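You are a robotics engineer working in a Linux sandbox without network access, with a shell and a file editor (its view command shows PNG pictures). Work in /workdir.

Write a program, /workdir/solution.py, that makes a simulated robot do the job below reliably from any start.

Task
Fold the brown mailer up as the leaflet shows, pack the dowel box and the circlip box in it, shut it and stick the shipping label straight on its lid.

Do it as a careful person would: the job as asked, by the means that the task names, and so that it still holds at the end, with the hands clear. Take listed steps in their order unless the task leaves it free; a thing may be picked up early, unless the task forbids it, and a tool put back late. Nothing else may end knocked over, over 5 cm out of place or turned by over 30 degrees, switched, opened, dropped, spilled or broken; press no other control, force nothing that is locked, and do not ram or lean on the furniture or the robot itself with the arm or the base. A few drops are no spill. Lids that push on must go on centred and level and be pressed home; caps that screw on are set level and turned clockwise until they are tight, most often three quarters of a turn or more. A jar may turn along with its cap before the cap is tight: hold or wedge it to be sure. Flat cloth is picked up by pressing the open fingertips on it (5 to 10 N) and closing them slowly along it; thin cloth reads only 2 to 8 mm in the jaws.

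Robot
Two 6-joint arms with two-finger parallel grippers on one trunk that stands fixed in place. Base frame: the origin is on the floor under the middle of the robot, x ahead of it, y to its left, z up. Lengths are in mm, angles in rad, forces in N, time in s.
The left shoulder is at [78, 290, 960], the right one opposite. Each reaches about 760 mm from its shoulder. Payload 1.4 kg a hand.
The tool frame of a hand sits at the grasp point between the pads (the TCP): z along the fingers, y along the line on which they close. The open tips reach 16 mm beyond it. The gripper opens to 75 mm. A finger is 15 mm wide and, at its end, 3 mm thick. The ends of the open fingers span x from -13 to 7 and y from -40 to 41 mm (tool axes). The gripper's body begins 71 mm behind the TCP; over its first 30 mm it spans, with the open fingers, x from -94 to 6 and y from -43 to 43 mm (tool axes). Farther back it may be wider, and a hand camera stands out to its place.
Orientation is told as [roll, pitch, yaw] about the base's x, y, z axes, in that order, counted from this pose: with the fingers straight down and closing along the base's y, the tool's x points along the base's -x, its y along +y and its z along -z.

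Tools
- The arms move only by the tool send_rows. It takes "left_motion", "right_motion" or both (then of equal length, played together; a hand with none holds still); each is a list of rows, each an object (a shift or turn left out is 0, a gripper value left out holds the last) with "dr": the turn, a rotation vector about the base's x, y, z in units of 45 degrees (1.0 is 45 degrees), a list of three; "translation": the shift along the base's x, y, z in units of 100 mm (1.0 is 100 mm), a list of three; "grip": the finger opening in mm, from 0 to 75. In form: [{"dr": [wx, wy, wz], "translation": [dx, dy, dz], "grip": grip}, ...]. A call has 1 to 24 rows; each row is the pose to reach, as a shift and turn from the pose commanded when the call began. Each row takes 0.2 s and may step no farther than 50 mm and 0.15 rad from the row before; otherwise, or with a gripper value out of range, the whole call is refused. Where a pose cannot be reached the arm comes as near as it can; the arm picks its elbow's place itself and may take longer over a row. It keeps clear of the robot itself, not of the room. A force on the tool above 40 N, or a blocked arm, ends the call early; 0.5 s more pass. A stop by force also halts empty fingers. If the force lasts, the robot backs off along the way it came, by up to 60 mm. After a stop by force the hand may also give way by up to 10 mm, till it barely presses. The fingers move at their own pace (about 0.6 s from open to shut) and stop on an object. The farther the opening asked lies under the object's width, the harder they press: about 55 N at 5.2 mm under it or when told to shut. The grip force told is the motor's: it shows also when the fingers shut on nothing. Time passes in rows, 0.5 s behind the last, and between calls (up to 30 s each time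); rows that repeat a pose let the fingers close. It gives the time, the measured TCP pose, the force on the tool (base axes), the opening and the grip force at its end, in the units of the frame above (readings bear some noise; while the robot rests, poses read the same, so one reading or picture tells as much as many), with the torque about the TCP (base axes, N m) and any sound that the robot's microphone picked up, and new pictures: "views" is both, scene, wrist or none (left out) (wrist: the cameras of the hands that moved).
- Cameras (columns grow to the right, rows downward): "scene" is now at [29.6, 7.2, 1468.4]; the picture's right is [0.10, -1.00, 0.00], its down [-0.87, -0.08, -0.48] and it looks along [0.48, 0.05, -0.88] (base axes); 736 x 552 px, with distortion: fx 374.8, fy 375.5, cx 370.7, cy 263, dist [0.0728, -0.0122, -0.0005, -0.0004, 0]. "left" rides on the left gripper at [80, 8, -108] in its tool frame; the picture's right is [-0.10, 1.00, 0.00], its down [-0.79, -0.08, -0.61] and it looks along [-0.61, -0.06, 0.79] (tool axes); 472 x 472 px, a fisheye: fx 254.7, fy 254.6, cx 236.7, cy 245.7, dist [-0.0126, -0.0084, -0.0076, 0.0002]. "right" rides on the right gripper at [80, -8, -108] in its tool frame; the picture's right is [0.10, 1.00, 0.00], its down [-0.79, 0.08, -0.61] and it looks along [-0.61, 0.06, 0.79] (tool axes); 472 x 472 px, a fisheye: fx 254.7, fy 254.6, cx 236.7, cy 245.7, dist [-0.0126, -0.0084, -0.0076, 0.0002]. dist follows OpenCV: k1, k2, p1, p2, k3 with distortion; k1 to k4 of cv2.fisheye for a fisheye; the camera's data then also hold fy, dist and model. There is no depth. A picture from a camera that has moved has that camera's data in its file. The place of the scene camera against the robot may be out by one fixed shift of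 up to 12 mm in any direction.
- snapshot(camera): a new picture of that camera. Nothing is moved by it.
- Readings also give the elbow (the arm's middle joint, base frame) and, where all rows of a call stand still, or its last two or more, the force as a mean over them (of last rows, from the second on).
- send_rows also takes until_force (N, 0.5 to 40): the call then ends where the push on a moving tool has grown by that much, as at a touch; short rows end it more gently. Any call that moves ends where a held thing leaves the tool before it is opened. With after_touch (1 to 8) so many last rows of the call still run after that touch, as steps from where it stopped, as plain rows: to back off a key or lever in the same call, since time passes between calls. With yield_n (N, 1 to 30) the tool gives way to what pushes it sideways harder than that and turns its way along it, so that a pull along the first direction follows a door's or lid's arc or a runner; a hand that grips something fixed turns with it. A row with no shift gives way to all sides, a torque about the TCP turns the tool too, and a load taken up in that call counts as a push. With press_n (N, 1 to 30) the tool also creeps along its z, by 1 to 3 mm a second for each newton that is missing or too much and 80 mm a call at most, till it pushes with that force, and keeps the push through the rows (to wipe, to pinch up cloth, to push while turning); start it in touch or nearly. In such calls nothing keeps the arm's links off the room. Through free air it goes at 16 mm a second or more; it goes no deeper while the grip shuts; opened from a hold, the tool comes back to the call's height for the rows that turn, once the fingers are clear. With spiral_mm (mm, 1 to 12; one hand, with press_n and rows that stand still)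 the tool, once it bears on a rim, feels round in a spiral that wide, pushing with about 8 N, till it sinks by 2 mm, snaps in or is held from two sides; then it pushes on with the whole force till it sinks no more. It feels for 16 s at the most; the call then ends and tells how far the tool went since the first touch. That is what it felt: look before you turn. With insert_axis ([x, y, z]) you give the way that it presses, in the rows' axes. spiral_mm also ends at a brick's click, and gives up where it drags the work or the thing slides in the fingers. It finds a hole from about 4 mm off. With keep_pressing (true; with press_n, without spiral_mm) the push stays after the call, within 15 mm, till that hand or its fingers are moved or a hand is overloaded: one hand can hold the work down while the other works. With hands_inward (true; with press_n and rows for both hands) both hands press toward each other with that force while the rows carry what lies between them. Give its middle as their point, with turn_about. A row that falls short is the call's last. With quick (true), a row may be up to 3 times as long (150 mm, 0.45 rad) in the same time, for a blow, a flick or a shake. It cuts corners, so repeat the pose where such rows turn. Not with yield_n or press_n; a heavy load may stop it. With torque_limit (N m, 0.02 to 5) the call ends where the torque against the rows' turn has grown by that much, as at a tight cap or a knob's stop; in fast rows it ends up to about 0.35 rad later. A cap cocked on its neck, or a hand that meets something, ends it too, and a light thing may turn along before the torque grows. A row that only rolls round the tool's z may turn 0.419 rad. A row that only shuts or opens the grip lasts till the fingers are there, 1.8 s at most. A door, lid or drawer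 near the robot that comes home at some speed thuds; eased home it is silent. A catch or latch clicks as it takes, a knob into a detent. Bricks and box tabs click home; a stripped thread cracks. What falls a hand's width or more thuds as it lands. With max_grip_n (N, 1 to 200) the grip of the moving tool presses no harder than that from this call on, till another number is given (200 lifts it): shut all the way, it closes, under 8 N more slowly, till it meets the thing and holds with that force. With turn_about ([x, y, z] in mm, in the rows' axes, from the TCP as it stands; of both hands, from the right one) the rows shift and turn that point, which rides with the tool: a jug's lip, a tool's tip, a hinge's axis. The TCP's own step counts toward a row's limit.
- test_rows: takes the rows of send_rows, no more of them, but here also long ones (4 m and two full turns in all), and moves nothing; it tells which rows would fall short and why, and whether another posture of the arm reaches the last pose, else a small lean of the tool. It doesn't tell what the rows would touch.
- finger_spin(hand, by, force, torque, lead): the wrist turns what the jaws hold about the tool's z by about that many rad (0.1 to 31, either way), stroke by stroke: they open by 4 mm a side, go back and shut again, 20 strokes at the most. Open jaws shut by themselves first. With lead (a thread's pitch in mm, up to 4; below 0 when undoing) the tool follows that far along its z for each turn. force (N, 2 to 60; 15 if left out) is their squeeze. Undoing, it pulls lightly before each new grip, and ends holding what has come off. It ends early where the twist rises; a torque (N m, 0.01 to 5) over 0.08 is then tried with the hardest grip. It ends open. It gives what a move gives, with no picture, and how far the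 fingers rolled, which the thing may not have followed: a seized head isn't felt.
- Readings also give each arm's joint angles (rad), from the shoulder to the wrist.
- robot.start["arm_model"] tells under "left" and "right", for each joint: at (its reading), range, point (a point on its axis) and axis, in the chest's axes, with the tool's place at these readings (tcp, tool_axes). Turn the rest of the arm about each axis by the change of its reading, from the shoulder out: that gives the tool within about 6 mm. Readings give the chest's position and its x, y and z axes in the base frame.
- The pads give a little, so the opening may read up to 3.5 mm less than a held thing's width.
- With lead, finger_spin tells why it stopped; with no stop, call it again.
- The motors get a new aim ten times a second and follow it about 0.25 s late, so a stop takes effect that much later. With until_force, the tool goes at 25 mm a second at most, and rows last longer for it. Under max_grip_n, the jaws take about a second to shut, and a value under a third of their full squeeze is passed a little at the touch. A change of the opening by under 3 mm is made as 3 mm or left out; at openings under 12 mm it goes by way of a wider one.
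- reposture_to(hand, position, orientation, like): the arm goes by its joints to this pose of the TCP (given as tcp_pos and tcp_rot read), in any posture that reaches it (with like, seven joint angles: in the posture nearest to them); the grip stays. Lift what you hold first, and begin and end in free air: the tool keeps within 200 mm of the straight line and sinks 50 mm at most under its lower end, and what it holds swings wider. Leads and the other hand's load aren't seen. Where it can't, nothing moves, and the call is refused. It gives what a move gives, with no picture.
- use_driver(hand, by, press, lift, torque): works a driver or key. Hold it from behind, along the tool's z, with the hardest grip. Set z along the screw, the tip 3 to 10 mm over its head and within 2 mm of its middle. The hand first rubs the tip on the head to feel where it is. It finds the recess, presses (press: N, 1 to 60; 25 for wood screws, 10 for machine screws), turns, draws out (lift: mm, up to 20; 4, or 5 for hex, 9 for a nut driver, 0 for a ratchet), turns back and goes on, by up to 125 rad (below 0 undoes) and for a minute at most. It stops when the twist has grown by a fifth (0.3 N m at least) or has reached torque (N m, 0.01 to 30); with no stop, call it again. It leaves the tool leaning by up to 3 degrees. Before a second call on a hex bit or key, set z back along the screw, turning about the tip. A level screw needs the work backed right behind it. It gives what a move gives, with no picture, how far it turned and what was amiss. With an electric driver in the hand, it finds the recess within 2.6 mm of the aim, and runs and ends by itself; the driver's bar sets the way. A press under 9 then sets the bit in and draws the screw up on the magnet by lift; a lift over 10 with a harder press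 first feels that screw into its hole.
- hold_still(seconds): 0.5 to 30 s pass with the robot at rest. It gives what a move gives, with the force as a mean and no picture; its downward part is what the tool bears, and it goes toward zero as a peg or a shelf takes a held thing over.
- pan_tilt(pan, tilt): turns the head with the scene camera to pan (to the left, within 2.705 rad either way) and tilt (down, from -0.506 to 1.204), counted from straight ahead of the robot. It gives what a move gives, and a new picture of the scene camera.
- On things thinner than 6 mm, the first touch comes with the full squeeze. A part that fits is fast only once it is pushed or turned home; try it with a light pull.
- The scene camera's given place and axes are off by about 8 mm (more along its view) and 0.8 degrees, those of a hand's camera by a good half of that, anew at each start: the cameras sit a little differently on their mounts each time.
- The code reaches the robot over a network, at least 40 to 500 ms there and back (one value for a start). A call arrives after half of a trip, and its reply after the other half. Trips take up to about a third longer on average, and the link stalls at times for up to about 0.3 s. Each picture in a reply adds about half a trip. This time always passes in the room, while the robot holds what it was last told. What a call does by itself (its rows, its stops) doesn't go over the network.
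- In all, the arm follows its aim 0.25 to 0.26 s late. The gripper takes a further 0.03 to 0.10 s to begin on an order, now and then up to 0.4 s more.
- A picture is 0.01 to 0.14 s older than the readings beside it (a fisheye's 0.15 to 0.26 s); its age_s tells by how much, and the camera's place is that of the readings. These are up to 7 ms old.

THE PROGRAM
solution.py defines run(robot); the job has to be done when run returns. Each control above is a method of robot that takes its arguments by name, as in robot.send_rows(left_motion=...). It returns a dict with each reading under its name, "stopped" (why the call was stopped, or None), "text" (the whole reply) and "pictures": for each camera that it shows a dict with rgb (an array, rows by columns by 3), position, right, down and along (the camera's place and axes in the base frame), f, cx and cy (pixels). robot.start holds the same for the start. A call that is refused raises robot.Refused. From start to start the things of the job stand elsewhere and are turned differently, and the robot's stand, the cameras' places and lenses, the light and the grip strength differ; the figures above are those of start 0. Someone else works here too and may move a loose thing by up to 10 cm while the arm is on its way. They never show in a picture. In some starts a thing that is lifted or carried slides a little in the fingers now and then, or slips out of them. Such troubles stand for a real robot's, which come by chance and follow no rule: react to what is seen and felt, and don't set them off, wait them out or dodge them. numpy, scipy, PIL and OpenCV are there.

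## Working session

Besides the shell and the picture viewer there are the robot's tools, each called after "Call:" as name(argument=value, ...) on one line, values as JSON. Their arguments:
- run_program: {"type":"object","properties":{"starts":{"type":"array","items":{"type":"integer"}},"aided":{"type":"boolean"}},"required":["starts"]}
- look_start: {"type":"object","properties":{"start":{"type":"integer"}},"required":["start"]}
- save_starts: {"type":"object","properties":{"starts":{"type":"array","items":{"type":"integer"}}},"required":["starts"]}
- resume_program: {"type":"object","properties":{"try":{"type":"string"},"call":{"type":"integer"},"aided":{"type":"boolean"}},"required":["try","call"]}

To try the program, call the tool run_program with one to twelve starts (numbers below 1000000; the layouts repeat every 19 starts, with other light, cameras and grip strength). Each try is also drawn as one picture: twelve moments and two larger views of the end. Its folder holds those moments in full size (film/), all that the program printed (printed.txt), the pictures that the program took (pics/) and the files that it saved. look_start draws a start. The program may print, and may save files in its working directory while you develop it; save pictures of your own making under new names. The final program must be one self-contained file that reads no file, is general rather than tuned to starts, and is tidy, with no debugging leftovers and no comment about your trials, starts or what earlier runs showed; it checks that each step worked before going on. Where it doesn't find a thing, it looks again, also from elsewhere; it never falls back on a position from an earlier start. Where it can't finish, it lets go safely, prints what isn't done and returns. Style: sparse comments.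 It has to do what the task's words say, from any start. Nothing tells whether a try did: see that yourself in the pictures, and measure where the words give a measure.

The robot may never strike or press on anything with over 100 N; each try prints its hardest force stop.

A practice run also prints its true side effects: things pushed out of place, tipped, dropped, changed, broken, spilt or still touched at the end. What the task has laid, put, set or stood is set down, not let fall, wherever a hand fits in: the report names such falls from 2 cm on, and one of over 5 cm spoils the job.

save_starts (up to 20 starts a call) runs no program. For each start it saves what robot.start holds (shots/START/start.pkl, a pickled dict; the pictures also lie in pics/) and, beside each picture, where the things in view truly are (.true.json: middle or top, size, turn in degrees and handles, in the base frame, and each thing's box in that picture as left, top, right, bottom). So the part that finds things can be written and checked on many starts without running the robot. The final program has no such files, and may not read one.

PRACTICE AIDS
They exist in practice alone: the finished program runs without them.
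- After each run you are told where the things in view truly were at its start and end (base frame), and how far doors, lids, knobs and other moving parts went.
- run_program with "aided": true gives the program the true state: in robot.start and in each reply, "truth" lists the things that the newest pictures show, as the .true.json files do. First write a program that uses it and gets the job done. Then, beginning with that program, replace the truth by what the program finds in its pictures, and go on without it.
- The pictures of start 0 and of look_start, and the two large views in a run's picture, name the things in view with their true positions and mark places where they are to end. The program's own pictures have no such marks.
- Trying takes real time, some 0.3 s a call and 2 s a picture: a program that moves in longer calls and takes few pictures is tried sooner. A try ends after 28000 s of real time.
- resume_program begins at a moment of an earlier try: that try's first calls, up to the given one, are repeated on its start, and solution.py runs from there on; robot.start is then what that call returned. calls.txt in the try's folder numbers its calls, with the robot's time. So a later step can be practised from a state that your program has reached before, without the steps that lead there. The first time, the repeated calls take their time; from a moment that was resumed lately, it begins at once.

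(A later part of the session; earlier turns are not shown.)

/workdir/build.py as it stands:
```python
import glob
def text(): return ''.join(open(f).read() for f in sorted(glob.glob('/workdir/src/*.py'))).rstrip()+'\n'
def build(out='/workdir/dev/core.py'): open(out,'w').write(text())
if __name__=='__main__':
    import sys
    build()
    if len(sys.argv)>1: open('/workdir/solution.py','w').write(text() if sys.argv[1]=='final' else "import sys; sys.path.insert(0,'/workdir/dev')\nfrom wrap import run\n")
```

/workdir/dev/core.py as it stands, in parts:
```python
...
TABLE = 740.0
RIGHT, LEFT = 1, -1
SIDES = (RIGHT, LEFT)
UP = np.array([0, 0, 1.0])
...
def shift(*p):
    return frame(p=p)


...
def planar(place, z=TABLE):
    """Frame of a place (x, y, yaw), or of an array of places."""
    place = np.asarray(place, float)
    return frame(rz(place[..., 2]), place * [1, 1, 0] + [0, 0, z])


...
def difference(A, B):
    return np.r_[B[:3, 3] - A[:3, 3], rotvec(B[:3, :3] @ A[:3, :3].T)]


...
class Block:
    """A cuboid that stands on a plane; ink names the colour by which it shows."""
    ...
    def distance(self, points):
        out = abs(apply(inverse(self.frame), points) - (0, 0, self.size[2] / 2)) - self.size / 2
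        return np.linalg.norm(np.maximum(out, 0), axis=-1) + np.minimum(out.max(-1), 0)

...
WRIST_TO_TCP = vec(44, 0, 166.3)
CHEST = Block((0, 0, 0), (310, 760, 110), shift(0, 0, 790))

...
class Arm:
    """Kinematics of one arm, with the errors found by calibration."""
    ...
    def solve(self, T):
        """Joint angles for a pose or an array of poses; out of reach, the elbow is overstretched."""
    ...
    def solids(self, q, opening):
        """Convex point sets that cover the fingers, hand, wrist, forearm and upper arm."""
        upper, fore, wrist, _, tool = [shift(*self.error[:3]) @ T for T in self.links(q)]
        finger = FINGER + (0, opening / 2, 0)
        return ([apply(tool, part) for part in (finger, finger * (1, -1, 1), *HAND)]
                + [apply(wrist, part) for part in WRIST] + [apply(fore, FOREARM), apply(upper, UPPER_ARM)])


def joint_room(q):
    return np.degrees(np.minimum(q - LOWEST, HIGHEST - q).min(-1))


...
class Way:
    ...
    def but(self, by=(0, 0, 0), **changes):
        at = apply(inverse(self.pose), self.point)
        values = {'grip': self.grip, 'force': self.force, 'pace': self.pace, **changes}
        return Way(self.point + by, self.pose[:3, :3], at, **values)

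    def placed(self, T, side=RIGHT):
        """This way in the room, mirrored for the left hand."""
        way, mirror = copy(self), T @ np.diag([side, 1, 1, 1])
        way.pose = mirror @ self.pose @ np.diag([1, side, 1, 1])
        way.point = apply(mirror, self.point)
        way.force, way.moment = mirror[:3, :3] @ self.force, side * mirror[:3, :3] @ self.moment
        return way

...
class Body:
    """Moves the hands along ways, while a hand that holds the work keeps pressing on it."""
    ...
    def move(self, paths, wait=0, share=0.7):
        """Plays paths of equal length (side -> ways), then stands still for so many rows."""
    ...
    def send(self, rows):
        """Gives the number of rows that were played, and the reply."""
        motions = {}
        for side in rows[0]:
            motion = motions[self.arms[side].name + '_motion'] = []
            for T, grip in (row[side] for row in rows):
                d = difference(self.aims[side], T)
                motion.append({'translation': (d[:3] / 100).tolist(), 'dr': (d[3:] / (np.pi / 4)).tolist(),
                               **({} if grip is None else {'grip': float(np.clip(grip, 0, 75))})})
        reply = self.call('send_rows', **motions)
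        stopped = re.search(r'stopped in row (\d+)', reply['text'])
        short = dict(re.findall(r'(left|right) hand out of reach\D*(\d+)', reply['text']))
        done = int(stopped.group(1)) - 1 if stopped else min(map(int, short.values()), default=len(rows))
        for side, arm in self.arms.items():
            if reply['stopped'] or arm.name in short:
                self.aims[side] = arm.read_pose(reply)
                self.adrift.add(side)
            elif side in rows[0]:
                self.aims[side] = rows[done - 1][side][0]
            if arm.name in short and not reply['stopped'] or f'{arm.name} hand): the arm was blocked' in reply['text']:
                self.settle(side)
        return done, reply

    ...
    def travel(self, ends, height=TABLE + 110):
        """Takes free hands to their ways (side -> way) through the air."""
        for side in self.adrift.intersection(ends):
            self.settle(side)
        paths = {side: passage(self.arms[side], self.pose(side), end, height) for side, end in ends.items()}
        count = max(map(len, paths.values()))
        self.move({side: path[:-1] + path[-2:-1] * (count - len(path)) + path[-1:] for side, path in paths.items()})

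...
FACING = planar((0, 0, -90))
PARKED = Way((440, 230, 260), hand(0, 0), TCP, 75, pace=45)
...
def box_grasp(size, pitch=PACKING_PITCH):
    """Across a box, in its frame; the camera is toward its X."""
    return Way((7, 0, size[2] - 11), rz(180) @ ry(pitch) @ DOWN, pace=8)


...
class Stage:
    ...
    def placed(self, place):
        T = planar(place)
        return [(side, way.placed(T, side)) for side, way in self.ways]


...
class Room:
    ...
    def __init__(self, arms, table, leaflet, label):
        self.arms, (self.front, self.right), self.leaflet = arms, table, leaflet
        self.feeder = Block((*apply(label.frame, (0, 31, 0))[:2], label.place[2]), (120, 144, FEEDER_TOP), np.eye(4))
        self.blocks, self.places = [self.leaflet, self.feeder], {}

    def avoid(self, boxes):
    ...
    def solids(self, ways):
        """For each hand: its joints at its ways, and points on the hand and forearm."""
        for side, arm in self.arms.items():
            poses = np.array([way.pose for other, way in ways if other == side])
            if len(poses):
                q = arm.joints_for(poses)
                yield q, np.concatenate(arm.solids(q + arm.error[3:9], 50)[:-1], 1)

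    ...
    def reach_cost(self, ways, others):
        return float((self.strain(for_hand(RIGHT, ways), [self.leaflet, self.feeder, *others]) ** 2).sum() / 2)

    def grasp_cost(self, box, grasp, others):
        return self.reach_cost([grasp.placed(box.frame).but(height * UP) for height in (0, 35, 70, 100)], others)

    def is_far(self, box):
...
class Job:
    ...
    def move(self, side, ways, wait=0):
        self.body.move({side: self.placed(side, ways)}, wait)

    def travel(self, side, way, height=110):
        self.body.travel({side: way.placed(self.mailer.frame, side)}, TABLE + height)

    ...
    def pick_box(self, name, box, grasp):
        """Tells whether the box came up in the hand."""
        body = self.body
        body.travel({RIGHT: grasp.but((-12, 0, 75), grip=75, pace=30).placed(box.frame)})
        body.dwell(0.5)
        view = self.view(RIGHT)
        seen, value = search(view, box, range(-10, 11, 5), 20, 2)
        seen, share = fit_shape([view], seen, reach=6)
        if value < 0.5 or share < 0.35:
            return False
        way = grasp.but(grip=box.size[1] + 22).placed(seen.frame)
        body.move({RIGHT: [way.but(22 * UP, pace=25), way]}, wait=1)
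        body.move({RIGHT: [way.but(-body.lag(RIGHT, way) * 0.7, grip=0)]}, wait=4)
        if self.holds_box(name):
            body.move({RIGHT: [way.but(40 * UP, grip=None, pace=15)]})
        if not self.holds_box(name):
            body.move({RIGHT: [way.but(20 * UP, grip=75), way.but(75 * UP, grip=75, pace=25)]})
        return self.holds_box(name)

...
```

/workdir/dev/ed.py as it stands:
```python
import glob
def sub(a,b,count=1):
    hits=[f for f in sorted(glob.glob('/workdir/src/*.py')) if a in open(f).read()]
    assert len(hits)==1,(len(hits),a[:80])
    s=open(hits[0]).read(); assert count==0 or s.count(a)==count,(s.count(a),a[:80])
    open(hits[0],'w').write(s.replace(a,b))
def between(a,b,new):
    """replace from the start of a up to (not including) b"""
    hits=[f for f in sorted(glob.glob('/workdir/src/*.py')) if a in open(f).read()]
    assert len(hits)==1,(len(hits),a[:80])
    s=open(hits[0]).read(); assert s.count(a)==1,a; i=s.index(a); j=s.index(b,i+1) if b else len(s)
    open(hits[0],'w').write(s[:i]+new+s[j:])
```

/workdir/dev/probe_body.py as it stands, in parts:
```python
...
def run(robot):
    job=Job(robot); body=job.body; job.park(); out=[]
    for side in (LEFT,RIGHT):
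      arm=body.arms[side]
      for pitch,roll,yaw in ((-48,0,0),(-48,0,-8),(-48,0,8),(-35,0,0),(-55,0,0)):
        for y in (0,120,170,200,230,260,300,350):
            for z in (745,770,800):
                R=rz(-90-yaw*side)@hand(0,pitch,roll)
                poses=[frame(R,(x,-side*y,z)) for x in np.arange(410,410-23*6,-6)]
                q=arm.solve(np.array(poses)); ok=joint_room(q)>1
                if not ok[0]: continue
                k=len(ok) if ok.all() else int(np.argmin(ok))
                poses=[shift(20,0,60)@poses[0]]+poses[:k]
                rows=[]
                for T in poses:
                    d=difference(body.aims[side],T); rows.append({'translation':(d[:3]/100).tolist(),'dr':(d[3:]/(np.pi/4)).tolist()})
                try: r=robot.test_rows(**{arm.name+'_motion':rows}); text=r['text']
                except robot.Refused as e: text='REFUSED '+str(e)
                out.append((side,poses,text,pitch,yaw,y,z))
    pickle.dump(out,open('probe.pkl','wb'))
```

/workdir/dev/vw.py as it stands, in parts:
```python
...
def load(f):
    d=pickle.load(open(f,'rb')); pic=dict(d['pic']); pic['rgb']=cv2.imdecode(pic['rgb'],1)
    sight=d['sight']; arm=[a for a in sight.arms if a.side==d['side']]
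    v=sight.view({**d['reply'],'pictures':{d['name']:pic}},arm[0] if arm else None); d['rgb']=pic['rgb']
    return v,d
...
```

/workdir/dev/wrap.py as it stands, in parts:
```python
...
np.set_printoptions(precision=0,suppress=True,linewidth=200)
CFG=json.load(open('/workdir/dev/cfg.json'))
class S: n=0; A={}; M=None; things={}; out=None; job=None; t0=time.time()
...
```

```bash
cd /workdir && cat > solution.py <<'E'
import sys; sys.path.insert(0,'/workdir/dev')
import pickle
from core import *
def run(robot):
    body=Body(robot); out=[]
    body.travel({side: PARKED.placed(FACING, side) for side in SIDES}, TABLE + 200)
    arm=body.arms[1]
    def test(T):
        d=difference(body.aims[1],T)
        r=robot.test_rows(right_motion=[{'translation':(d[:3]/100).tolist(),'dr':(d[3:]/(np.pi/4)).tolist()}])
        return r['text']
    g=box_grasp((75,45,18))
    for yaw in (180,150,210,120):
        for y in (-300,-360,-400,-440,-470,-500,-540):
            for x in (340,320,300,280,260,240,220):
                T=g.placed(planar((x,y,yaw))).pose; t=test(T); q=arm.solve(T)
                s=arm.solids(q,66)[:-1]; d=[CHEST.distance(p).min() for p in s]; i=int(np.argmin(d))
                out.append((yaw,x,y,T,q,t))
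                if 'short' in t or 'body' in t:
                    print(yaw,y,x,'d=%.0f'%d[i],i,s[i][CHEST.distance(s[i]).argmin()].round(),'jr %.0f'%joint_room(q),t.replace('\n',' ')[:90]); break
            else: print(yaw,y,'all fine')
    pickle.dump(out,open('probe.pkl','wb'))
E
python -c "
import sys; sys.path.insert(0,'dev'); import core; print(core.TABLE, core.planar((1,2,0)))"
```

```text
740.0 [[  1.  -0.   0.   1.]
 [  0.   1.   0.   2.]
 [  0.   0.   1. 740.]
 [  0.   0.   0.   1.]]
```

Call:
run_program(starts=[137], aided=true)

```text
start 137: the program ran to its end; ended at 13 s after 149 calls; force stops 0; side effects: none; picture: runs/115_start137/film.png
truly, at the start (base frame, mm): brown mailer middle [354.0, -57.0, 741.0], turned -100.0 degrees; dowel box middle [518.0, -352.0, 748.0], turned -79.0 degrees; brown mailer inside top [358.0, -57.0, 743.0], turned -100.0 degrees; circlip box middle [320.0, -363.0, 749.0], turned -121.0 degrees; shipping label middle [444.0, 198.0, 815.0], turned -74.0 degrees; brown mailer left front ear middle [291.0, 65.0, 741.0], turned to -0.0 degrees (shut 90.0, open 0.0); brown mailer right inner wall middle [321.0, -240.0, 741.0], turned to 0.0 degrees (shut 90.0, open 0.0); brown mailer right wall top middle [327.0, -207.0, 741.0], turned to 0.0 degrees (shut 90.0, open 0.0); brown mailer front wall middle [271.0, -42.0, 741.0], turned to 0.0 degrees (shut 90.0, open 0.0); brown mailer right outer wall middle [333.0, -174.0, 741.0], turned to -0.0 degrees (shut 90.0, open 0.0); brown mailer left outer wall middle [374.0, 60.0, 741.0], turned to -0.0 degrees (shut 90.0, open 0.0); brown mailer right front ear middle [253.0, -149.0, 741.0], turned to -0.0 degrees (shut 90.0, open 0.0);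 brown mailer left wall top middle [380.0, 94.0, 741.0], turned to 0.0 degrees (shut 90.0, open 0.0); brown mailer right back ear middle [417.0, -178.0, 741.0], turned to 0.0 degrees (shut 90.0, open 0.0); brown mailer left inner wall middle [386.0, 127.0, 741.0], turned to 0.0 degrees (shut 90.0, open 0.0); brown mailer left back ear middle [454.0, 36.0, 741.0], turned to 0.0 degrees (shut 90.0, open 0.0)
truly, at the end (base frame, mm): brown mailer middle [354.0, -57.0, 741.0], turned -100.0 degrees; dowel box middle [518.0, -352.0, 748.0], turned -79.0 degrees; brown mailer inside top [358.0, -57.0, 743.0], turned -100.0 degrees; circlip box middle [320.0, -363.0, 749.0], turned -121.0 degrees; shipping label middle [444.0, 198.0, 815.0], turned -74.0 degrees; lead boot middle [249.0, 445.0, 749.0], turned -90.0 degrees; lead boot middle [249.0, 500.0, 749.0], turned -90.0 degrees; lead boot middle [249.0, 555.0, 749.0], turned -90.0 degrees; ignition lead middle [400.0, 439.0, 745.0]; ignition lead middle [400.0, 494.0, 745.0]; ignition lead middle [400.0, 549.0, 745.0]; brown mailer right inner wall middle [321.0, -240.0, 741.0], turned to 0.0 degrees (shut 90.0, open 0.0); brown mailer right wall top middle [327.0, -207.0, 741.0], turned to 0.0 degrees (shut 90.0, open 0.0); brown mailer right outer wall middle [333.0, -174.0, 741.0], turned to -0.0 degrees (shut 90.0, open 0.0); brown mailer right front ear middle [253.0, -149.0, 741.0], turned to -0.0 degrees (shut 90.0, open 0.0); lead boot middle [551.0, 445.0, 749.0], turned -90.0 degrees
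truly, parts that move: brown mailer left front ear turns from 90 (shut) to 0 (open) degrees: -0 at the start, -0 to -0 on the way, -0 at the end; brown mailer right inner wall turns from 90 (shut) to 0 (open) degrees: 0 at the start, 0 to 0 on the way, 0 at the end; brown mailer right wall top turns from 90 (shut) to 0 (open) degrees: 0 at the start, 0 to 0 on the way, 0 at the end; brown mailer front wall turns from 90 (shut) to 0 (open) degrees: 0 at the start, 0 to 0 on the way, 0 at the end; brown mailer right outer wall turns from 90 (shut) to 0 (open) degrees: -0 at the start, -0 to -0 on the way, -0 at the end; brown mailer left outer wall turns from 90 (shut) to 0 (open) degrees: -0 at the start, -0 to -0 on the way, -0 at the end; brown mailer right front ear turns from 90 (shut) to 0 (open) degrees: -0 at the start, -0 to -0 on the way, -0 at the end; brown mailer left wall top turns from 90 (shut) to 0 (open) degrees: 0 at the start, 0 to 0 on the way, 0 at the end
5 [ 158. -241.  852.] jr 20 right hand would fall short: row 1 (row 1: the arm would meet the robot's body; short by 2
150 -360 300 d=3 5 [ 158. -301.  852.] jr 21 right hand would fall short: row 1 (row 1: the arm would meet the robot's body; short by 1
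150 -400 300 d=3 5 [ 158. -341.  852.] jr 23 right hand would fall short: row 1 (row 1: the arm would meet the robot's body; short by 1
150 -440 300 d=4 5 [ 158. -381.  852.] jr 27 right hand would fall short: row 1 (row 1: the arm would meet the robot's body; short by 1
150 -470 300 d=23 5 [ 178. -377.  852.] jr 31 right hand would fall short: row 1 (row 1: the arm would meet the robot's body; short by 1
150 -500 280 d=27 5 [ 158. -407.  852.] jr 32 right hand would fall short: row 1 (row 1: the arm would meet the robot's body; short by 2
150 -540 all fine
210 -300 280 d=-17 5 [ 138. -359.  852.] jr 16 right hand would fall short: row 1 (row 1: the arm would meet the robot's body; short by 3
210 -360 280 d=26 5 [ 164. -404.  864.] jr 20 right hand would fall short: row 1 (row 1: the arm would meet the robot's body; short by 2
210 -400 220 d=-1 0 [ 154. -362.  828.] jr 15 right hand would fall short: row 1 (row 1: the arm would meet the robot's body; short by 3
210 -440 220 d=22 0 [ 154. -402.  828.] jr 22 right hand would fall short: row 1 (row 1: the arm would meet the robot's body; short by 3
210 -470 220 d=48 0 [ 194. -409.  847.] jr 28 right hand would fall short: row 1 (row 1: the arm would meet the robot's body; short by 3
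210 -500 all fine
210 -540 all fine
120 -300 240 d=-8 5 [ 147. -178.  852.] jr 13 right hand would fall short: row 1 (row 1: the arm would meet the robot's body; short by 1
120 -360 240 d=-8 5 [ 147. -238.  852.] jr 11 right hand would fall short: row 1 (row 1: the arm would meet the robot's body; short by 9
120 -400 240 d=-8 5 [ 147. -278.  852.] jr 13 right hand would fall short: row 1 (row 1: the arm would meet the robot's body; short by 2
120 -440 240 d=-8 5 [ 147. -318.  852.] jr 17 right hand would fall short: row 1 (row 1: the arm would meet the robot's body; short by 2
120 -470 240 d=-8 5 [ 147. -348.  852.] jr 21 right hand would fall short: row 1 (row 1: the arm would meet the robot's body; short by 2
120 -500 240 d=-2 5 [ 147. -378.  852.] jr 25 right hand would fall short: row 1 (row 1: the arm would meet the robot's body; short by 2
120 -540 240 d=32 5 [ 181. -398.  852.] jr 33 right hand would fall short: row 1 (row 1: the arm would meet the robot's body; short by 2
```

```bash
cd /workdir && cat > /tmp/probe.py <<'E'
import sys,pickle,re; sys.path.insert(0,'/workdir/dev')
from core import *
import core
P=pickle.load(open('/workdir/runs/115_start137/probe.pkl','rb')); arm=Arm(1)
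for W in (760,800,820,840,860,900):
    C=Block((0,0,0),(310,W,110),shift(0,0,790)); ok=[];bad=[]
    for yaw,x,y,T,q,t in P:
        d=min(C.distance(p).min() for p in arm.solids(q,75)[:-1])
        (bad if 'would fall short' in t else ok).append((round(d),yaw,x,y))
    print(W,'smallest ok',sorted(ok)[:6],'\n    largest bad',sorted(bad)[::-1][:5])
E
python /tmp/probe.py
```

```text
760 smallest ok [(3, 210, 300, -300), (12, 120, 260, -500), (12, 120, 260, -470), (12, 120, 260, -440), (12, 120, 260, -400), (12, 120, 260, -360)] 
    largest bad [(44, 210, 220, -470), (32, 120, 240, -540), (27, 150, 280, -500), (26, 210, 280, -360), (23, 150, 300, -470)]
800 smallest ok [(3, 210, 300, -300), (12, 120, 260, -500), (12, 120, 260, -470), (12, 120, 260, -440), (12, 120, 260, -400), (12, 120, 260, -360)] 
    largest bad [(28, 210, 220, -470), (18, 120, 240, -540), (12, 150, 300, -470), (10, 210, 280, -360), (7, 150, 280, -500)]
820 smallest ok [(3, 210, 300, -300), (9, 210, 300, -360), (10, 180, 220, -440), (10, 180, 240, -440), (10, 180, 260, -440), (10, 180, 280, -440)] 
    largest bad [(18, 210, 220, -470), (8, 120, 240, -540), (4, 150, 300, -470), (3, 150, 300, -300), (3, 150, 300, -360)]
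840 smallest ok [(0, 180, 220, -440), (0, 180, 240, -440), (0, 180, 260, -440), (0, 180, 280, -440), (0, 180, 300, -440), (3, 210, 300, -360)] 
    largest bad [(8, 210, 220, -470), (3, 150, 300, -300), (3, 150, 300, -360), (3, 150, 300, -400), (3, 150, 300, -440)]
860 smallest ok [(-10, 180, 220, -440), (-10, 180, 240, -440), (-10, 180, 260, -440), (-10, 180, 280, -440), (-7, 180, 300, -440), (3, 210, 300, -360)] 
    largest bad [(3, 150, 300, -300), (3, 150, 300, -360), (3, 150, 300, -400), (3, 150, 300, -440), (3, 150, 300, -470)]
900 smallest ok [(-30, 180, 220, -440), (-30, 180, 240, -440), (-30, 180, 260, -440), (-27, 180, 280, -440), (-13, 210, 240, -400), (-7, 180, 300, -440)] 
    largest bad [(3, 150, 300, -300), (3, 150, 300, -360), (3, 150, 300, -400), (3, 150, 300, -440), (3, 150, 300, -470)]
```

```bash
cd /workdir && cat > /tmp/e3.py <<'E'
import sys; sys.path.insert(0,'/workdir/dev')
from ed import *
sub("CHEST = Block((0, 0, 0), (310, 760, 110)","CHEST = Block((0, 0, 0), (310, 830, 110)")
sub("""        self.blocks, self.places = [self.leaflet, self.feeder], {}
""","""        self.blocks, self.places, self.missed = [self.leaflet, self.feeder], {}, []
""")
sub("""        return self.reach_cost([grasp.placed(box.frame).but(height * UP) for height in (0, 35, 70, 100)], others)
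""","""        \"\"\"It is higher for a grasp that has missed before.\"\"\"
        way = grasp.placed(box.frame)
        misses = sum((abs(difference(T, way.pose)) < np.repeat([25, 0.15], 3)).all() for T in self.missed)
        return self.reach_cost([way.but(height * UP) for height in (0, 35, 70, 100)], others) + 9 * misses
""")
sub("""            body.move({RIGHT: [way.but(40 * UP, grip=None, pace=15)]})
""","""            body.move({RIGHT: [way.but(40 * UP, grip=None, pace=15)]})
        else:
            self.room.missed.append(way.pose)
""")
E
python /tmp/e3.py; python build.py dev; awk 'length>120' src/*.py
cat > /tmp/patch_old_chest.py <<'E'
core.CHEST = Block((0, 0, 0), (310, 760, 110), shift(0, 0, 790))
def restored(job): job.room.missed=[]
E
echo '{"patch":"/tmp/patch_old_chest.py","until":9}' > dev/cfg.json; grep -n "^== \| == " runs/114_start137/log.txt
```

```text
1:0 == 0 finding the things t=0 real=0
6:23 == 1 making room t=29 real=324
19:40 == 2 bringing the mailer within reach t=91 real=382
25:59 == 3 the front wall t=124 real=428
52:93 == 4 the back wall t=204 real=546
63:107 == 5 the ears t=240 real=623
89:143 == 6 one side t=322 real=859
118:177 == 7 the other side t=399 real=1023
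146:211 == 8 packing t=475 real=1202
```

Call:
resume_program(try="114_start137", call=211, aided=true)

```text
start 137: the program ran to its end; ended at 556 s after 56 calls; force stops 0; side effects: none; picture: runs/116_start137/film.png
truly, at the start (base frame, mm): brown mailer middle [354.0, -57.0, 741.0], turned -100.0 degrees; dowel box middle [518.0, -352.0, 748.0], turned -79.0 degrees; brown mailer inside top [358.0, -57.0, 743.0], turned -100.0 degrees; circlip box middle [320.0, -363.0, 749.0], turned -121.0 degrees; shipping label middle [444.0, 198.0, 815.0], turned -74.0 degrees; brown mailer left front ear middle [291.0, 65.0, 741.0], turned to -0.0 degrees (shut 90.0, open 0.0); brown mailer right inner wall middle [321.0, -240.0, 741.0], turned to 0.0 degrees (shut 90.0, open 0.0); brown mailer right wall top middle [327.0, -207.0, 741.0], turned to 0.0 degrees (shut 90.0, open 0.0); brown mailer front wall middle [271.0, -42.0, 741.0], turned to 0.0 degrees (shut 90.0, open 0.0); brown mailer right outer wall middle [333.0, -174.0, 741.0], turned to -0.0 degrees (shut 90.0, open 0.0); brown mailer left outer wall middle [374.0, 60.0, 741.0], turned to -0.0 degrees (shut 90.0, open 0.0); brown mailer right front ear middle [253.0, -149.0, 741.0], turned to -0.0 degrees (shut 90.0, open 0.0); brown mailer left wall top middle [380.0, 94.0, 741.0], turned to 0.0 degrees (shut 90.0, open 0.0); brown mailer right back ear middle [417.0, -178.0, 741.0], turned to 0.0 degrees (shut 90.0, open 0.0); brown mailer left inner wall middle [386.0, 127.0, 741.0], turned to 0.0 degrees (shut 90.0, open 0.0); brown mailer left back ear middle [454.0, 36.0, 741.0], turned to 0.0 degrees (shut 90.0, open 0.0)
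truly, at the end (base frame, mm): brown mailer middle [367.0, -59.0, 741.0], turned -98.0 degrees; dowel box middle [369.0, -87.0, 751.0], turned 172.0 degrees; brown mailer inside top [371.0, -59.0, 743.0], turned -98.0 degrees; circlip box middle [384.0, -28.0, 752.0], turned -8.0 degrees; shipping label middle [444.0, 198.0, 815.0], turned -74.0 degrees; lead boot middle [249.0, 445.0, 749.0], turned -90.0 degrees; lead boot middle [249.0, 500.0, 749.0], turned -90.0 degrees; lead boot middle [249.0, 555.0, 749.0], turned -90.0 degrees; ignition lead middle [400.0, 439.0, 745.0]; ignition lead middle [400.0, 494.0, 745.0]; ignition lead middle [400.0, 549.0, 745.0]; brown mailer right lid wing middle [427.0, -168.0, 851.0], turned to -0.6 degrees (shut 90.0, open 0.0); brown mailer right wall top middle [355.0, -143.0, 803.0], turned to 80.3 degrees (shut 90.0, open 0.0); brown mailer right front ear middle [325.0, -139.0, 770.0], turned to 89.5 degrees (shut 90.0, open 0.0); brown mailer right outer wall middle [354.0, -146.0, 772.0], turned to 89.6 degrees (shut 90.0, open 0.0); brown mailer right inner wall middle [355.0, -139.0, 774.0], turned to 98.9 degrees (shut 90.0, open 0.0)
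truly, parts that move: brown mailer left front ear turns from 90 (shut) to 0 (open) degrees: -0 at the start, -72.3 to 155.3 on the way, 89.5 at the end; brown mailer right inner wall turns from 90 (shut) to 0 (open) degrees: 0 at the start, -1.3 to 113.8 on the way, 98.9 at the end; brown mailer right wall top turns from 90 (shut) to 0 (open) degrees: 0 at the start, 0 to 98.8 on the way, 80.3 at the end; brown mailer front wall turns from 90 (shut) to 0 (open) degrees: 0 at the start, 0 to 159.2 on the way, 90.8 at the end; brown mailer right outer wall turns from 90 (shut) to 0 (open) degrees: -0 at the start, -0 to 90.4 on the way, 89.6 at the end; brown mailer left outer wall turns from 90 (shut) to 0 (open) degrees: -0 at the start, -0 to 90.4 on the way, 89.6 at the end; brown mailer right front ear turns from 90 (shut) to 0 (open) degrees: -0 at the start, -72.3 to 155.7 on the way, 89.5 at the end; brown mailer left wall top turns from 90 (shut) to 0 (open) degrees: 0 at the start, 0 to 99.1 on the way, 91.8 at the end
end
```

```bash
cd /workdir && grep -v "out of reach" runs/116_start137/log.txt | cut -c1-150 | head -60; echo '{}' > dev/cfg.json
```

```text
211 restored (np.float64(9.999999999998899e-05), '/workdir/runs/114_start137', 211)
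211 == 8 packing t=475 real=923
213 pack/slide/carry L[  3. -83.  42.] lag[-2. -3.  1.] f[-2. -0.  4.] g2.4 M365,-56,-97 riw=99 rwt=80 row=90 rfe=90 lfe=90 fw=91 lwt=92 liw=88 low=90
214 pack/slide/carry L[  4. -80.  42.] lag[-2. -4.  1.] f[-1. -1.  3.] g2.4 M366,-57,-97 
215   fit card [364. -60. -98.] share 0.76 err -1.6,-3.3,-0.5  [1]
216 pack/slide/carry/renew_hold L[-52. -52.  42.] lag[-3.  0. -1.] f[-1. -3. 15.] g2.4 M367,-58,-97 
217 pack/slide/release L[-52. -52.  87.] lag[-1. -3. -5.] f[ 0. -0. -1.] g27.6 M366,-59,-98 
220   fit card [365. -62. -99.] share 0.91 err -1.4,-2.5,-0.7 lid=-25(-24) [1]
221   fit blue [ 300. -439.   -1.] share 0.83 err -3.8,-1.7,-1.2 [1]
224   fit blue [ 299. -441.  180.] share 1.00 err -5.0,-4.5,-0.4 [1]
228 pack/pack_box/pick_box R[387. -14.   7.] lag[ 2.  2. 10.] f[-1.  1.  0.] g66.8 M366,-59,-98 
233 pack/pack_box/pick_box R[385. -15.  -0.] lag[ 3.  2. 17.] f[-0.  0. -0.] g43.8 M366,-59,-98 
234 pack/pack_box/pick_box R[387. -14.  47.] lag[-1. -3. -3.] f[-1.  0. -1.] g43.8 M366,-59,-98 
235   fit card [365. -62. -99.] share 0.92 err -1.3,-2.6,-0.7 lid=-24(-24) [1]
239 pack/pack_box/put_box R[-33.  -1.  96.] lag[ 2. -2. -1.] f[ 1. -1. -0.] g43.8 M366,-59,-98 
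240   fit blue [ 9.  5. -1.] share 0.45 err -9.0,-5.6,-2.1 [1]
241 pack/pack_box/put_box R[-34.   9.  10.] lag[ 0. -2. 10.] f[ 1. -1.  7.] g43.8 M366,-59,-98 
242 pack/pack_box/put_box R[-34.   9.  10.] lag[-1.  0.  4.] f[ 1. -0.  2.] g51.8 M367,-59,-98 
243 pack/pack_box/put_box R[-34.   9.  96.] lag[ 1. -1. -4.] f[-0. -0. -1.] g51.8 M367,-59,-98 
245   fit card [365. -62. -99.] share 0.93 err -1.7,-2.5,-0.8 lid=-25(-24) [1]
246   fit green [ 514. -355.  -79.] share 0.97 err -4.2,-2.9,0.0 [1]
249   fit green [ 515. -357.  -79.] share 1.00 err -3.3,-4.9,-0.2 [1]
250 pack/pack_box/pick_box R[276. 195.   6.] lag[-1.  1.  4.] f[ 1. -0.  1.] g71.8 M367,-59,-98 
251 pack/pack_box/pick_box R[276. 194.   3.] lag[-2.  2.  5.] f[0. 1. 2.] g49.0 M367,-59,-98 
252 pack/pack_box/pick_box R[276. 195.  46.] lag[-1. -2. -6.] f[-1.  1. -1.] g49.0 M367,-59,-98 
253   fit card [365. -62. -99.] share 0.91 err -1.6,-2.6,-0.8 lid=-25(-24) [1]
256 pack/pack_box/put_box R[27. -1. 95.] lag[ 1. -1. -1.] f[ 0. -0. -1.] g49.0 M367,-59,-98 
257   fit green [ 4.  2. -3.] share 0.58 err -4.3,-3.7,-2.8 [1]
258 pack/pack_box/put_box R[26.  4.  9.] lag[ 1. -3.  5.] f[ 1. -3.  5.] g49.0 M367,-59,-98 
259 pack/pack_box/put_box R[26.  4.  9.] lag[-2.  1.  6.] f[ 0. -2.  1.] g57.0 M367,-59,-98 
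260 pack/pack_box/put_box R[26.  4. 95.] lag[ 1. -1. -3.] f[ 0.  1. -1.] g57.0 M367,-59,-98 
262   fit card [365. -61. -99.] share 0.93 err -1.6,-2.4,-0.8 lid=-25(-24) [1]
262 == end riw=99 rwt=80 row=90 rfe=90 lfe=90 fw=91 lwt=92 liw=88 low=90 rbe=90 bw=90 rlw=-1 lid=-24 lbe=90 llw=-1 tf=0 {'dowel box': ([369.0, -87.0, 
```

```bash
cd /workdir && cat > /tmp/patch_old_chest.py <<'E'
core.CHEST = Block((0, 0, 0), (310, 760, 110), shift(0, 0, 790))
def restored(job): job.room.missed=[box_grasp((75,45,18)).placed(planar((300,-440,180))).pose]
E
echo '{"patch":"/tmp/patch_old_chest.py","until":9}' > dev/cfg.json
```

```text
(no output)
```

Call:
resume_program(try="114_start137", call=211, aided=true)

```text
start 137: the program ran to its end; ended at 577 s after 57 calls; force stops 0; side effects: none; picture: runs/117_start137/film.png
truly, at the start (base frame, mm): brown mailer middle [354.0, -57.0, 741.0], turned -100.0 degrees; dowel box middle [518.0, -352.0, 748.0], turned -79.0 degrees; brown mailer inside top [358.0, -57.0, 743.0], turned -100.0 degrees; circlip box middle [320.0, -363.0, 749.0], turned -121.0 degrees; shipping label middle [444.0, 198.0, 815.0], turned -74.0 degrees; brown mailer left front ear middle [291.0, 65.0, 741.0], turned to -0.0 degrees (shut 90.0, open 0.0); brown mailer right inner wall middle [321.0, -240.0, 741.0], turned to 0.0 degrees (shut 90.0, open 0.0); brown mailer right wall top middle [327.0, -207.0, 741.0], turned to 0.0 degrees (shut 90.0, open 0.0); brown mailer front wall middle [271.0, -42.0, 741.0], turned to 0.0 degrees (shut 90.0, open 0.0); brown mailer right outer wall middle [333.0, -174.0, 741.0], turned to -0.0 degrees (shut 90.0, open 0.0); brown mailer left outer wall middle [374.0, 60.0, 741.0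], turned to -0.0 degrees (shut 90.0, open 0.0); brown mailer right front ear middle [253.0, -149.0, 741.0], turned to -0.0 degrees (shut 90.0, open 0.0); brown mailer left wall top middle [380.0, 94.0, 741.0], turned to 0.0 degrees (shut 90.0, open 0.0); brown mailer right back ear middle [417.0, -178.0, 741.0], turned to 0.0 degrees (shut 90.0, open 0.0); brown mailer left inner wall middle [386.0, 127.0, 741.0], turned to 0.0 degrees (shut 90.0, open 0.0); brown mailer left back ear middle [454.0, 36.0, 741.0], turned to 0.0 degrees (shut 90.0, open 0.0)
truly, at the end (base frame, mm): brown mailer middle [368.0, -57.0, 741.0], turned -97.0 degrees; dowel box middle [368.0, -87.0, 751.0], turned 173.0 degrees; brown mailer inside top [372.0, -58.0, 743.0], turned -97.0 degrees; circlip box middle [376.0, -28.0, 752.0], turned -7.0 degrees; shipping label middle [444.0, 198.0, 815.0], turned -74.0 degrees; lead boot middle [249.0, 445.0, 749.0], turned -90.0 degrees; lead boot middle [249.0, 500.0, 749.0], turned -90.0 degrees; lead boot middle [249.0, 555.0, 749.0], turned -90.0 degrees; ignition lead middle [400.0, 439.0, 745.0]; ignition lead middle [400.0, 494.0, 745.0]; ignition lead middle [400.0, 549.0, 745.0]; brown mailer right lid wing middle [429.0, -165.0, 851.0], turned to -0.6 degrees (shut 90.0, open 0.0); brown mailer right wall top middle [357.0, -142.0, 803.0], turned to 80.3 degrees (shut 90.0, open 0.0); brown mailer right outer wall middle [356.0, -145.0, 772.0], turned to 89.6 degrees (shut 90.0, open 0.0); brown mailer right inner wall middle [357.0, -138.0, 774.0], turned to 98.9 degrees (shut 90.0, open 0.0); lead boot middle [551.0, 445.0, 749.0], turned -90.0 degrees
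truly, parts that move: brown mailer left front ear turns from 90 (shut) to 0 (open) degrees: -0 at the start, -0 to -0 on the way, -0 at the end; brown mailer right inner wall turns from 90 (shut) to 0 (open) degrees: 0 at the start, 0 to 98.9 on the way, 98.9 at the end; brown mailer right wall top turns from 90 (shut) to 0 (open) degrees: 0 at the start, 0 to 80.3 on the way, 80.3 at the end; brown mailer front wall turns from 90 (shut) to 0 (open) degrees: 0 at the start, 0 to 91.3 on the way, 90.9 at the end; brown mailer right outer wall turns from 90 (shut) to 0 (open) degrees: -0 at the start, -0 to 89.6 on the way, 89.6 at the end; brown mailer left outer wall turns from 90 (shut) to 0 (open) degrees: -0 at the start, -0 to 89.6 on the way, 89.6 at the end; brown mailer right front ear turns from 90 (shut) to 0 (open) degrees: -0 at the start, -0 to -0 on the way, -0 at the end; brown mailer left wall top turns from 90 (shut) to 0 (open) degrees: 0 at the start, 0 to 91.9 on the way, 91.8 at the end
end
```

```bash
cd /workdir && cat runs/117_start137/log.txt | cut -c1-130 | sed -n '8,45p'; echo '{}' > dev/cfg.json
```

```text
220   fit card [366. -60. -98.] share 0.92 err -1.7,-3.3,-0.9 lid=-25(-24) [1]
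221   fit green [ 514. -355.  -79.] share 0.98 err -4.2,-3.1,0.4 [1]
224   fit green [ 515. -356.  -79.] share 1.00 err -3.1,-4.4,-0.1 [1]
225 pack/pack_box/pick_box R[279. 190.   6.] lag[-0.  2.  3.] f[-1. -0.  0.] g72.1 M368,-57,-97 
226 pack/pack_box/pick_box R[280. 189.   4.] lag[-1.  1.  3.] f[ 0. -1.  0.] g49.0 M368,-57,-97 
227 pack/pack_box/pick_box R[279. 190.  46.] lag[-2. -4. -8.] f[-0.  1. -1.] g49.0 M368,-57,-97 
228   fit card [366. -60. -98.] share 0.92 err -1.8,-3.4,-0.9 lid=-25(-24) [1]
231 pack/pack_box/put_box R[27. -1. 95.] lag[ 2. -1. -2.] f[ 1. -1. -1.] g49.0 M368,-57,-97 
232   fit green [ 1.  2. -1.] share 0.76 err -2.6,-3.4,-1.2 [1]
233 pack/pack_box/put_box R[26.  1.  9.] lag[ 2. -3.  3.] f[ 1. -1.  4.] g49.0 M368,-57,-97 
234 pack/pack_box/put_box R[26.  1.  9.] lag[-1.  1.  4.] f[ 0. -1.  0.] g57.0 M368,-57,-97 
235 pack/pack_box/put_box R[26.  1. 95.] lag[ 1. -1. -4.] f[ 1. -0. -1.] g57.0 M368,-57,-97 
237   fit card [366. -60. -98.] share 0.92 err -1.6,-3.2,-0.9 lid=-25(-24) [1]
238   fit blue [ 300. -439.   -1.] share 0.82 err -3.7,-1.8,-1.0 [1]
241   fit blue [ 300. -441.  180.] share 1.00 err -3.8,-3.6,-0.2 [1]
242 pack/pack_box/fetch_box/stage_box/pick_box R[387. -20.   7.] lag[-1.  1.  2.] f[-0.  0.  1.] g66.8 M368,-57,-97 
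243 pack/pack_box/fetch_box/stage_box/pick_box R[387. -21.   5.] lag[-1.  2.  4.] f[-1. -0.  4.] g44.1 M368,-57,-97 
244 pack/pack_box/fetch_box/stage_box/pick_box R[387. -20.  47.] lag[-2. -3. -4.] f[ 0.  0. -1.] g44.1 M368,-57,-97 
246 pack/pack_box/fetch_box/stage_box/put_box R[359. -17.  47.] lag[-1. -1. -2.] f[ 0. -0. -0.] g44.1 M368,-57,-97 
247   fit blue [ 2.  0. -0.] share 0.89 err -4.8,-4.5,-0.5 [1]
248 pack/pack_box/fetch_box/stage_box/put_box R[361. -16.   7.] lag[-1. -2.  2.] f[-1. -0.  4.] g44.1 M368,-57,-97 
249 pack/pack_box/fetch_box/stage_box/put_box R[361. -16.   7.] lag[-0. -1.  1.] f[-0. -0. -0.] g65.1 M368,-57,-97 
250 pack/pack_box/fetch_box/stage_box/put_box R[361. -16.  47.] lag[-1. -2. -3.] f[-0. -1. -2.] g65.1 M368,-57,-97 
252   fit blue [ 300. -418.  -89.] share 0.97 err -2.5,-2.9,0.0 [1]
255   fit blue [ 299. -420.   90.] share 1.00 err -4.5,-5.4,-0.8 [1]
256 pack/pack_box/pick_box R[359. -19.   7.] lag[-0.  1.  2.] f[-0. -0. -0.] g66.8 M368,-57,-97 
257 pack/pack_box/pick_box R[359. -19.   6.] lag[0. 2. 2.] f[ 0. -0.  3.] g44.1 M368,-57,-97 
258 pack/pack_box/pick_box R[359. -19.  47.] lag[-0. -3. -3.] f[ 0.  1. -0.] g44.1 M368,-57,-97 
259   fit card [366. -60. -98.] share 0.91 err -1.7,-3.2,-0.9 lid=-25(-24) [1]
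262 pack/pack_box/put_box R[-33.  -1.  96.] lag[ 0. -2.  0.] f[ 1.  0. -1.] g44.1 M368,-57,-97 
263   fit blue [ 2.  1. -1.] share 0.85 err -0.5,-3.2,-1.7 [1]
264 pack/pack_box/put_box R[-33.   2.  10.] lag[ 3. -3.  2.] f[ 0. -1.  2.] g44.1 M368,-57,-97 
265 pack/pack_box/put_box R[-33.   2.  10.] lag[-0. -0.  2.] f[ 1. -0.  0.] g52.1 M368,-57,-97 
266 pack/pack_box/put_box R[-33.   2.  96.] lag[ 1. -1. -5.] f[ 0.  1. -0.] g52.1 M368,-57,-97 
268   fit card [366. -60. -98.] share 0.92 err -1.6,-3.2,-0.9 lid=-25(-24) [1]
268 == end riw=99 rwt=80 row=90 rfe=90 lfe=90 fw=91 lwt=92 liw=88 low=90 rbe=90 bw=91 rlw=-1 lid=-24 lbe=90 llw=-1 tf=0 {'dowel bo
```

Call:
run_program(starts=[145,146,147,148,149,150,151,152,153,154,156,157], aided=true)

```text
start 145: the program ran to its end; ended at 815 s after 378 calls; force stops 1, the hardest at 40 N; side effects: none; picture: runs/118_start145/film.png
truly, at the start (base frame, mm): brown mailer middle [341.0, -92.0, 741.0], turned -82.0 degrees; dowel box middle [571.0, -263.0, 748.0], turned 113.0 degrees; brown mailer inside top [345.0, -91.0, 743.0], turned -82.0 degrees; circlip box middle [466.0, -300.0, 749.0], turned 80.0 degrees; shipping label middle [381.0, 283.0, 815.0], turned -91.0 degrees; brown mailer left front ear middle [244.0, 5.0, 741.0], turned to -0.0 degrees (shut 90.0, open 0.0); brown mailer left outer wall middle [325.0, 26.0, 741.0], turned to -0.0 degrees (shut 90.0, open 0.0); brown mailer left wall top middle [321.0, 60.0, 741.0], turned to 0.0 degrees (shut 90.0, open 0.0); brown mailer left inner wall middle [316.0, 93.0, 741.0], turned to 0.0 degrees (shut 90.0, open 0.0); brown mailer front wall middle [258.0, -103.0, 741.0], turned to 0.0 degrees (shut 90.0, open 0.0); brown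 mailer left back ear middle [409.0, 27.0, 741.0], turned to 0.0 degrees (shut 90.0, open 0.0); brown mailer right front ear middle [273.0, -211.0, 741.0], turned to -0.0 degrees (shut 90.0, open 0.0); brown mailer right wall top middle [361.0, -243.0, 741.0], turned to 0.0 degrees (shut 90.0, open 0.0); brown mailer right outer wall middle [357.0, -210.0, 741.0], turned to -0.0 degrees (shut 90.0, open 0.0); brown mailer right inner wall middle [366.0, -276.0, 741.0], turned to 0.0 degrees (shut 90.0, open 0.0); brown mailer back wall middle [425.0, -80.0, 741.0], turned to -0.0 degrees (shut 90.0, open 0.0)
truly, at the end (base frame, mm): brown mailer middle [379.0, -71.0, 741.0], turned -92.0 degrees; brown mailer inside top [383.0, -71.0, 743.0], turned -92.0 degrees; shipping label middle [381.0, -87.0, 802.0], turned -90.0 degrees; lead boot middle [299.0, 495.0, 749.0], turned -90.0 degrees; lead boot middle [299.0, 550.0, 749.0], turned -90.0 degrees; lead boot middle [299.0, 605.0, 749.0], turned -90.0 degrees; label feeder middle [424.0, 283.0, 777.0], turned -91.0 degrees; ignition lead middle [450.0, 489.0, 745.0]; ignition lead middle [450.0, 544.0, 745.0]; ignition lead middle [450.0, 599.0, 745.0]; brown mailer right wall top middle [376.0, -156.0, 802.0], turned to 92.5 degrees (shut 90.0, open 0.0); brown mailer right front ear middle [345.0, -155.0, 771.0], turned to 89.5 degrees (shut 90.0, open 0.0); brown mailer right outer wall middle [375.0, -159.0, 772.0], turned to 89.6 degrees (shut 90.0, open 0.0); brown mailer right inner wall middle [376.0, -152.0, 772.0], turned to 86.9 degrees (shut 90.0, open 0.0); brown mailer right lid wing middle [377.0, -143.0, 778.0], turned to 103.2 degrees (shut 90.0, open 0.0); brown mailer right back ear middle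 [405.0, -157.0, 770.0], turned to 89.5 degrees (shut 90.0, open 0.0)
truly, parts that move: brown mailer left front ear turns from 90 (shut) to 0 (open) degrees: -0 at the start, -75.5 to 157.3 on the way, 89.5 at the end; brown mailer left outer wall turns from 90 (shut) to 0 (open) degrees: -0 at the start, -0 to 90.5 on the way, 89.6 at the end; brown mailer left wall top turns from 90 (shut) to 0 (open) degrees: 0 at the start, 0 to 98.7 on the way, 80.6 at the end; brown mailer left inner wall turns from 90 (shut) to 0 (open) degrees: 0 at the start, -0.2 to 111.2 on the way, 98.6 at the end; brown mailer front wall turns from 90 (shut) to 0 (open) degrees: 0 at the start, 0 to 160.2 on the way, 89.4 at the end; brown mailer left back ear turns from 90 (shut) to 0 (open) degrees: 0 at the start, -27.8 to 156.6 on the way, 89.5 at the end; brown mailer right front ear turns from 90 (shut) to 0 (open) degrees: -0 at the start, -75.5 to 156.8 on the way, 89.5 at the end; brown mailer right wall top turns from 90 (shut) to 0 (open) degrees: 0 at the start, -0.2 to 94.8 on the way, 92.5 at the end
end

start 146: the program ran to its end; ended at 810 s after 376 calls; force stops 1, the hardest at 40 N; side effects: none; picture: runs/118_start146/film.png
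truly, at the start (base frame, mm): brown mailer middle [409.0, 54.0, 741.0], turned 119.0 degrees; dowel box middle [445.0, -316.0, 748.0], turned 100.0 degrees; brown mailer inside top [406.0, 52.0, 743.0], turned 119.0 degrees; circlip box middle [320.0, -271.0, 749.0], turned -19.0 degrees; shipping label middle [598.0, 270.0, 815.0], turned -63.0 degrees; brown mailer right back ear middle [284.0, 109.0, 741.0], turned to 0.0 degrees (shut 90.0, open 0.0); brown mailer right outer wall middle [352.0, 158.0, 741.0], turned to -0.0 degrees (shut 90.0, open 0.0); brown mailer right wall top middle [335.0, 188.0, 741.0], turned to 0.0 degrees (shut 90.0, open 0.0); brown mailer left lid wing middle [311.0, -114.0, 741.0], turned to 0.0 degrees (shut 90.0, open 0.0); brown mailer right inner wall middle [319.0, 217.0, 741.0], turned to 0.0 degrees (shut 90.0, open 0.0); brown mailer back wall middle [335.0, 13.0, 741.0], turned to -0.0 degrees (shut 90.0, open 0.0); brown mailer right lid wing middle [214.0, 59.0, 741.0], turned to 0.0 degrees (shut 90.0, open 0.0); brown mailer right front ear middle [429.0, 189.0, 741.0], turned to -0.0 degrees (shut 90.0, open 0.0); brown mailer left back ear middle [389.0, -81.0, 741.0], turned to 0.0 degrees (shut 90.0, open 0.0); brown mailer lid middle [263.0, -27.0, 741.0], turned to -0.0 degrees (shut 90.0, open 0.0); brown mailer front wall middle [483.0, 95.0, 741.0], turned to 0.0 degrees (shut 90.0, open 0.0)
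truly, at the end (base frame, mm): brown mailer middle [395.0, -1.0, 741.0], turned -87.0 degrees; brown mailer inside top [399.0, -1.0, 743.0], turned -87.0 degrees; circlip box middle [397.0, 34.0, 752.0], turned 3.0 degrees; shipping label middle [398.0, -20.0, 802.0], turned -88.0 degrees; lead boot middle [299.0, 495.0, 749.0], turned -90.0 degrees; lead boot middle [299.0, 550.0, 749.0], turned -90.0 degrees; lead boot middle [299.0, 605.0, 749.0], turned -90.0 degrees; ignition lead middle [450.0, 489.0, 745.0]; ignition lead middle [450.0, 544.0, 745.0]; ignition lead middle [450.0, 599.0, 745.0]; brown mailer left wall top middle [391.0, 84.0, 803.0], turned to 80.9 degrees (shut 90.0, open 0.0); brown mailer right wall top middle [399.0, -86.0, 803.0], turned to 86.8 degrees (shut 90.0, open 0.0); brown mailer left front ear middle [360.0, 82.0, 771.0], turned to 89.5 degrees (shut 90.0, open 0.0); brown mailer right front ear middle [368.0, -88.0, 771.0], turned to 89.5 degrees (shut 90.0, open 0.0); lead boot middle [601.0, 495.0, 749.0], turned -90.0 degrees; brown mailer left outer wall middle [391.0, 87.0, 772.0], turned to 89.6 degrees (shut 90.0, open 0.0)
truly, parts that move: brown mailer right back ear turns from 90 (shut) to 0 (open) degrees: 0 at the start, -28.2 to 132.2 on the way, 89.5 at the end; brown mailer right outer wall turns from 90 (shut) to 0 (open) degrees: -0 at the start, -0 to 90.5 on the way, 89.6 at the end; brown mailer right wall top turns from 90 (shut) to 0 (open) degrees: 0 at the start, 0 to 99.2 on the way, 86.8 at the end; brown mailer left lid wing turns from 90 (shut) to 0 (open) degrees: 0 at the start, -1.5 to 172 on the way, 103.1 at the end; brown mailer right inner wall turns from 90 (shut) to 0 (open) degrees: 0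 at the start, -1 to 106.7 on the way, 92.5 at the end; brown mailer back wall turns from 90 (shut) to 0 (open) degrees: -0 at the start, -0 to 148.6 on the way, 91.1 at the end; brown mailer right lid wing turns from 90 (shut) to 0 (open) degrees: 0 at the start, -1.4 to 172 on the way, 103.1 at the end; brown mailer right front ear turns from 90 (shut) to 0 (open) degrees: -0 at the start, -73.6 to 155 on the way, 89.5 at the end
end

start 147: the program ran to its end; ended at 733 s after 350 calls; force stops 0; side effects: none; picture: runs/118_start147/film.png
truly, at the start (base frame, mm): brown mailer middle [361.0, 82.0, 741.0], turned -99.0 degrees; dowel box middle [506.0, -224.0, 748.0], turned 76.0 degrees; brown mailer inside top [365.0, 82.0, 743.0], turned -99.0 degrees; circlip box middle [394.0, -245.0, 749.0], turned 63.0 degrees; shipping label middle [527.0, 322.0, 815.0], turned -109.0 degrees; brown mailer front wall middle [278.0, 96.0, 741.0], turned to 0.0 degrees (shut 90.0, open 0.0); brown mailer left front ear middle [297.0, 203.0, 741.0], turned to -0.0 degrees (shut 90.0, open 0.0); brown mailer left outer wall middle [380.0, 200.0, 741.0], turned to -0.0 degrees (shut 90.0, open 0.0); brown mailer left wall top middle [386.0, 233.0, 741.0], turned to 0.0 degrees (shut 90.0, open 0.0); brown mailer right front ear middle [262.0, -11.0, 741.0], turned to -0.0 degrees (shut 90.0, open 0.0); brown mailer back wall middle [445.0, 69.0, 741.0], turned to -0.0 degrees (shut 90.0, open 0.0); brown mailer right outer wall middle [342.0, -35.0, 741.0], turned to -0.0 degrees (shut 90.0, open 0.0); brown mailer left back ear middle [461.0, 176.0, 741.0], turned to 0.0 degrees (shut 90.0, open 0.0); brown mailer left inner wall middle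 [391.0, 266.0, 741.0], turned to 0.0 degrees (shut 90.0, open 0.0); brown mailer right wall top middle [336.0, -68.0, 741.0], turned to 0.0 degrees (shut 90.0, open 0.0); brown mailer right inner wall middle [331.0, -101.0, 741.0], turned to 0.0 degrees (shut 90.0, open 0.0)
truly, at the end (base frame, mm): brown mailer middle [382.0, -33.0, 741.0], turned -88.0 degrees; brown mailer inside top [386.0, -33.0, 743.0], turned -88.0 degrees; circlip box middle [383.0, 0.0, 752.0], turned 2.0 degrees; shipping label middle [386.0, -54.0, 802.0], turned -88.0 degrees; lead boot middle [299.0, 545.0, 749.0], turned -90.0 degrees; lead boot middle [299.0, 600.0, 749.0], turned -90.0 degrees; lead boot middle [299.0, 655.0, 749.0], turned -90.0 degrees; ignition lead middle [450.0, 539.0, 745.0]; ignition lead middle [450.0, 594.0, 745.0]; ignition lead middle [450.0, 649.0, 745.0]; brown mailer right wall top middle [385.0, -118.0, 803.0], turned to 90.1 degrees (shut 90.0, open 0.0); brown mailer right front ear middle [355.0, -119.0, 771.0], turned to 89.5 degrees (shut 90.0, open 0.0); brown mailer right outer wall middle [386.0, -122.0, 772.0], turned to 89.5 degrees (shut 90.0, open 0.0); brown mailer right inner wall middle [385.0, -115.0, 773.0], turned to 89.3 degrees (shut 90.0, open 0.0); brown mailer right lid wing middle [386.0, -105.0, 778.0], turned to 102.4 degrees (shut 90.0, open 0.0); label feeder middle [568.0, 309.0, 777.0], turned -109.0 degrees
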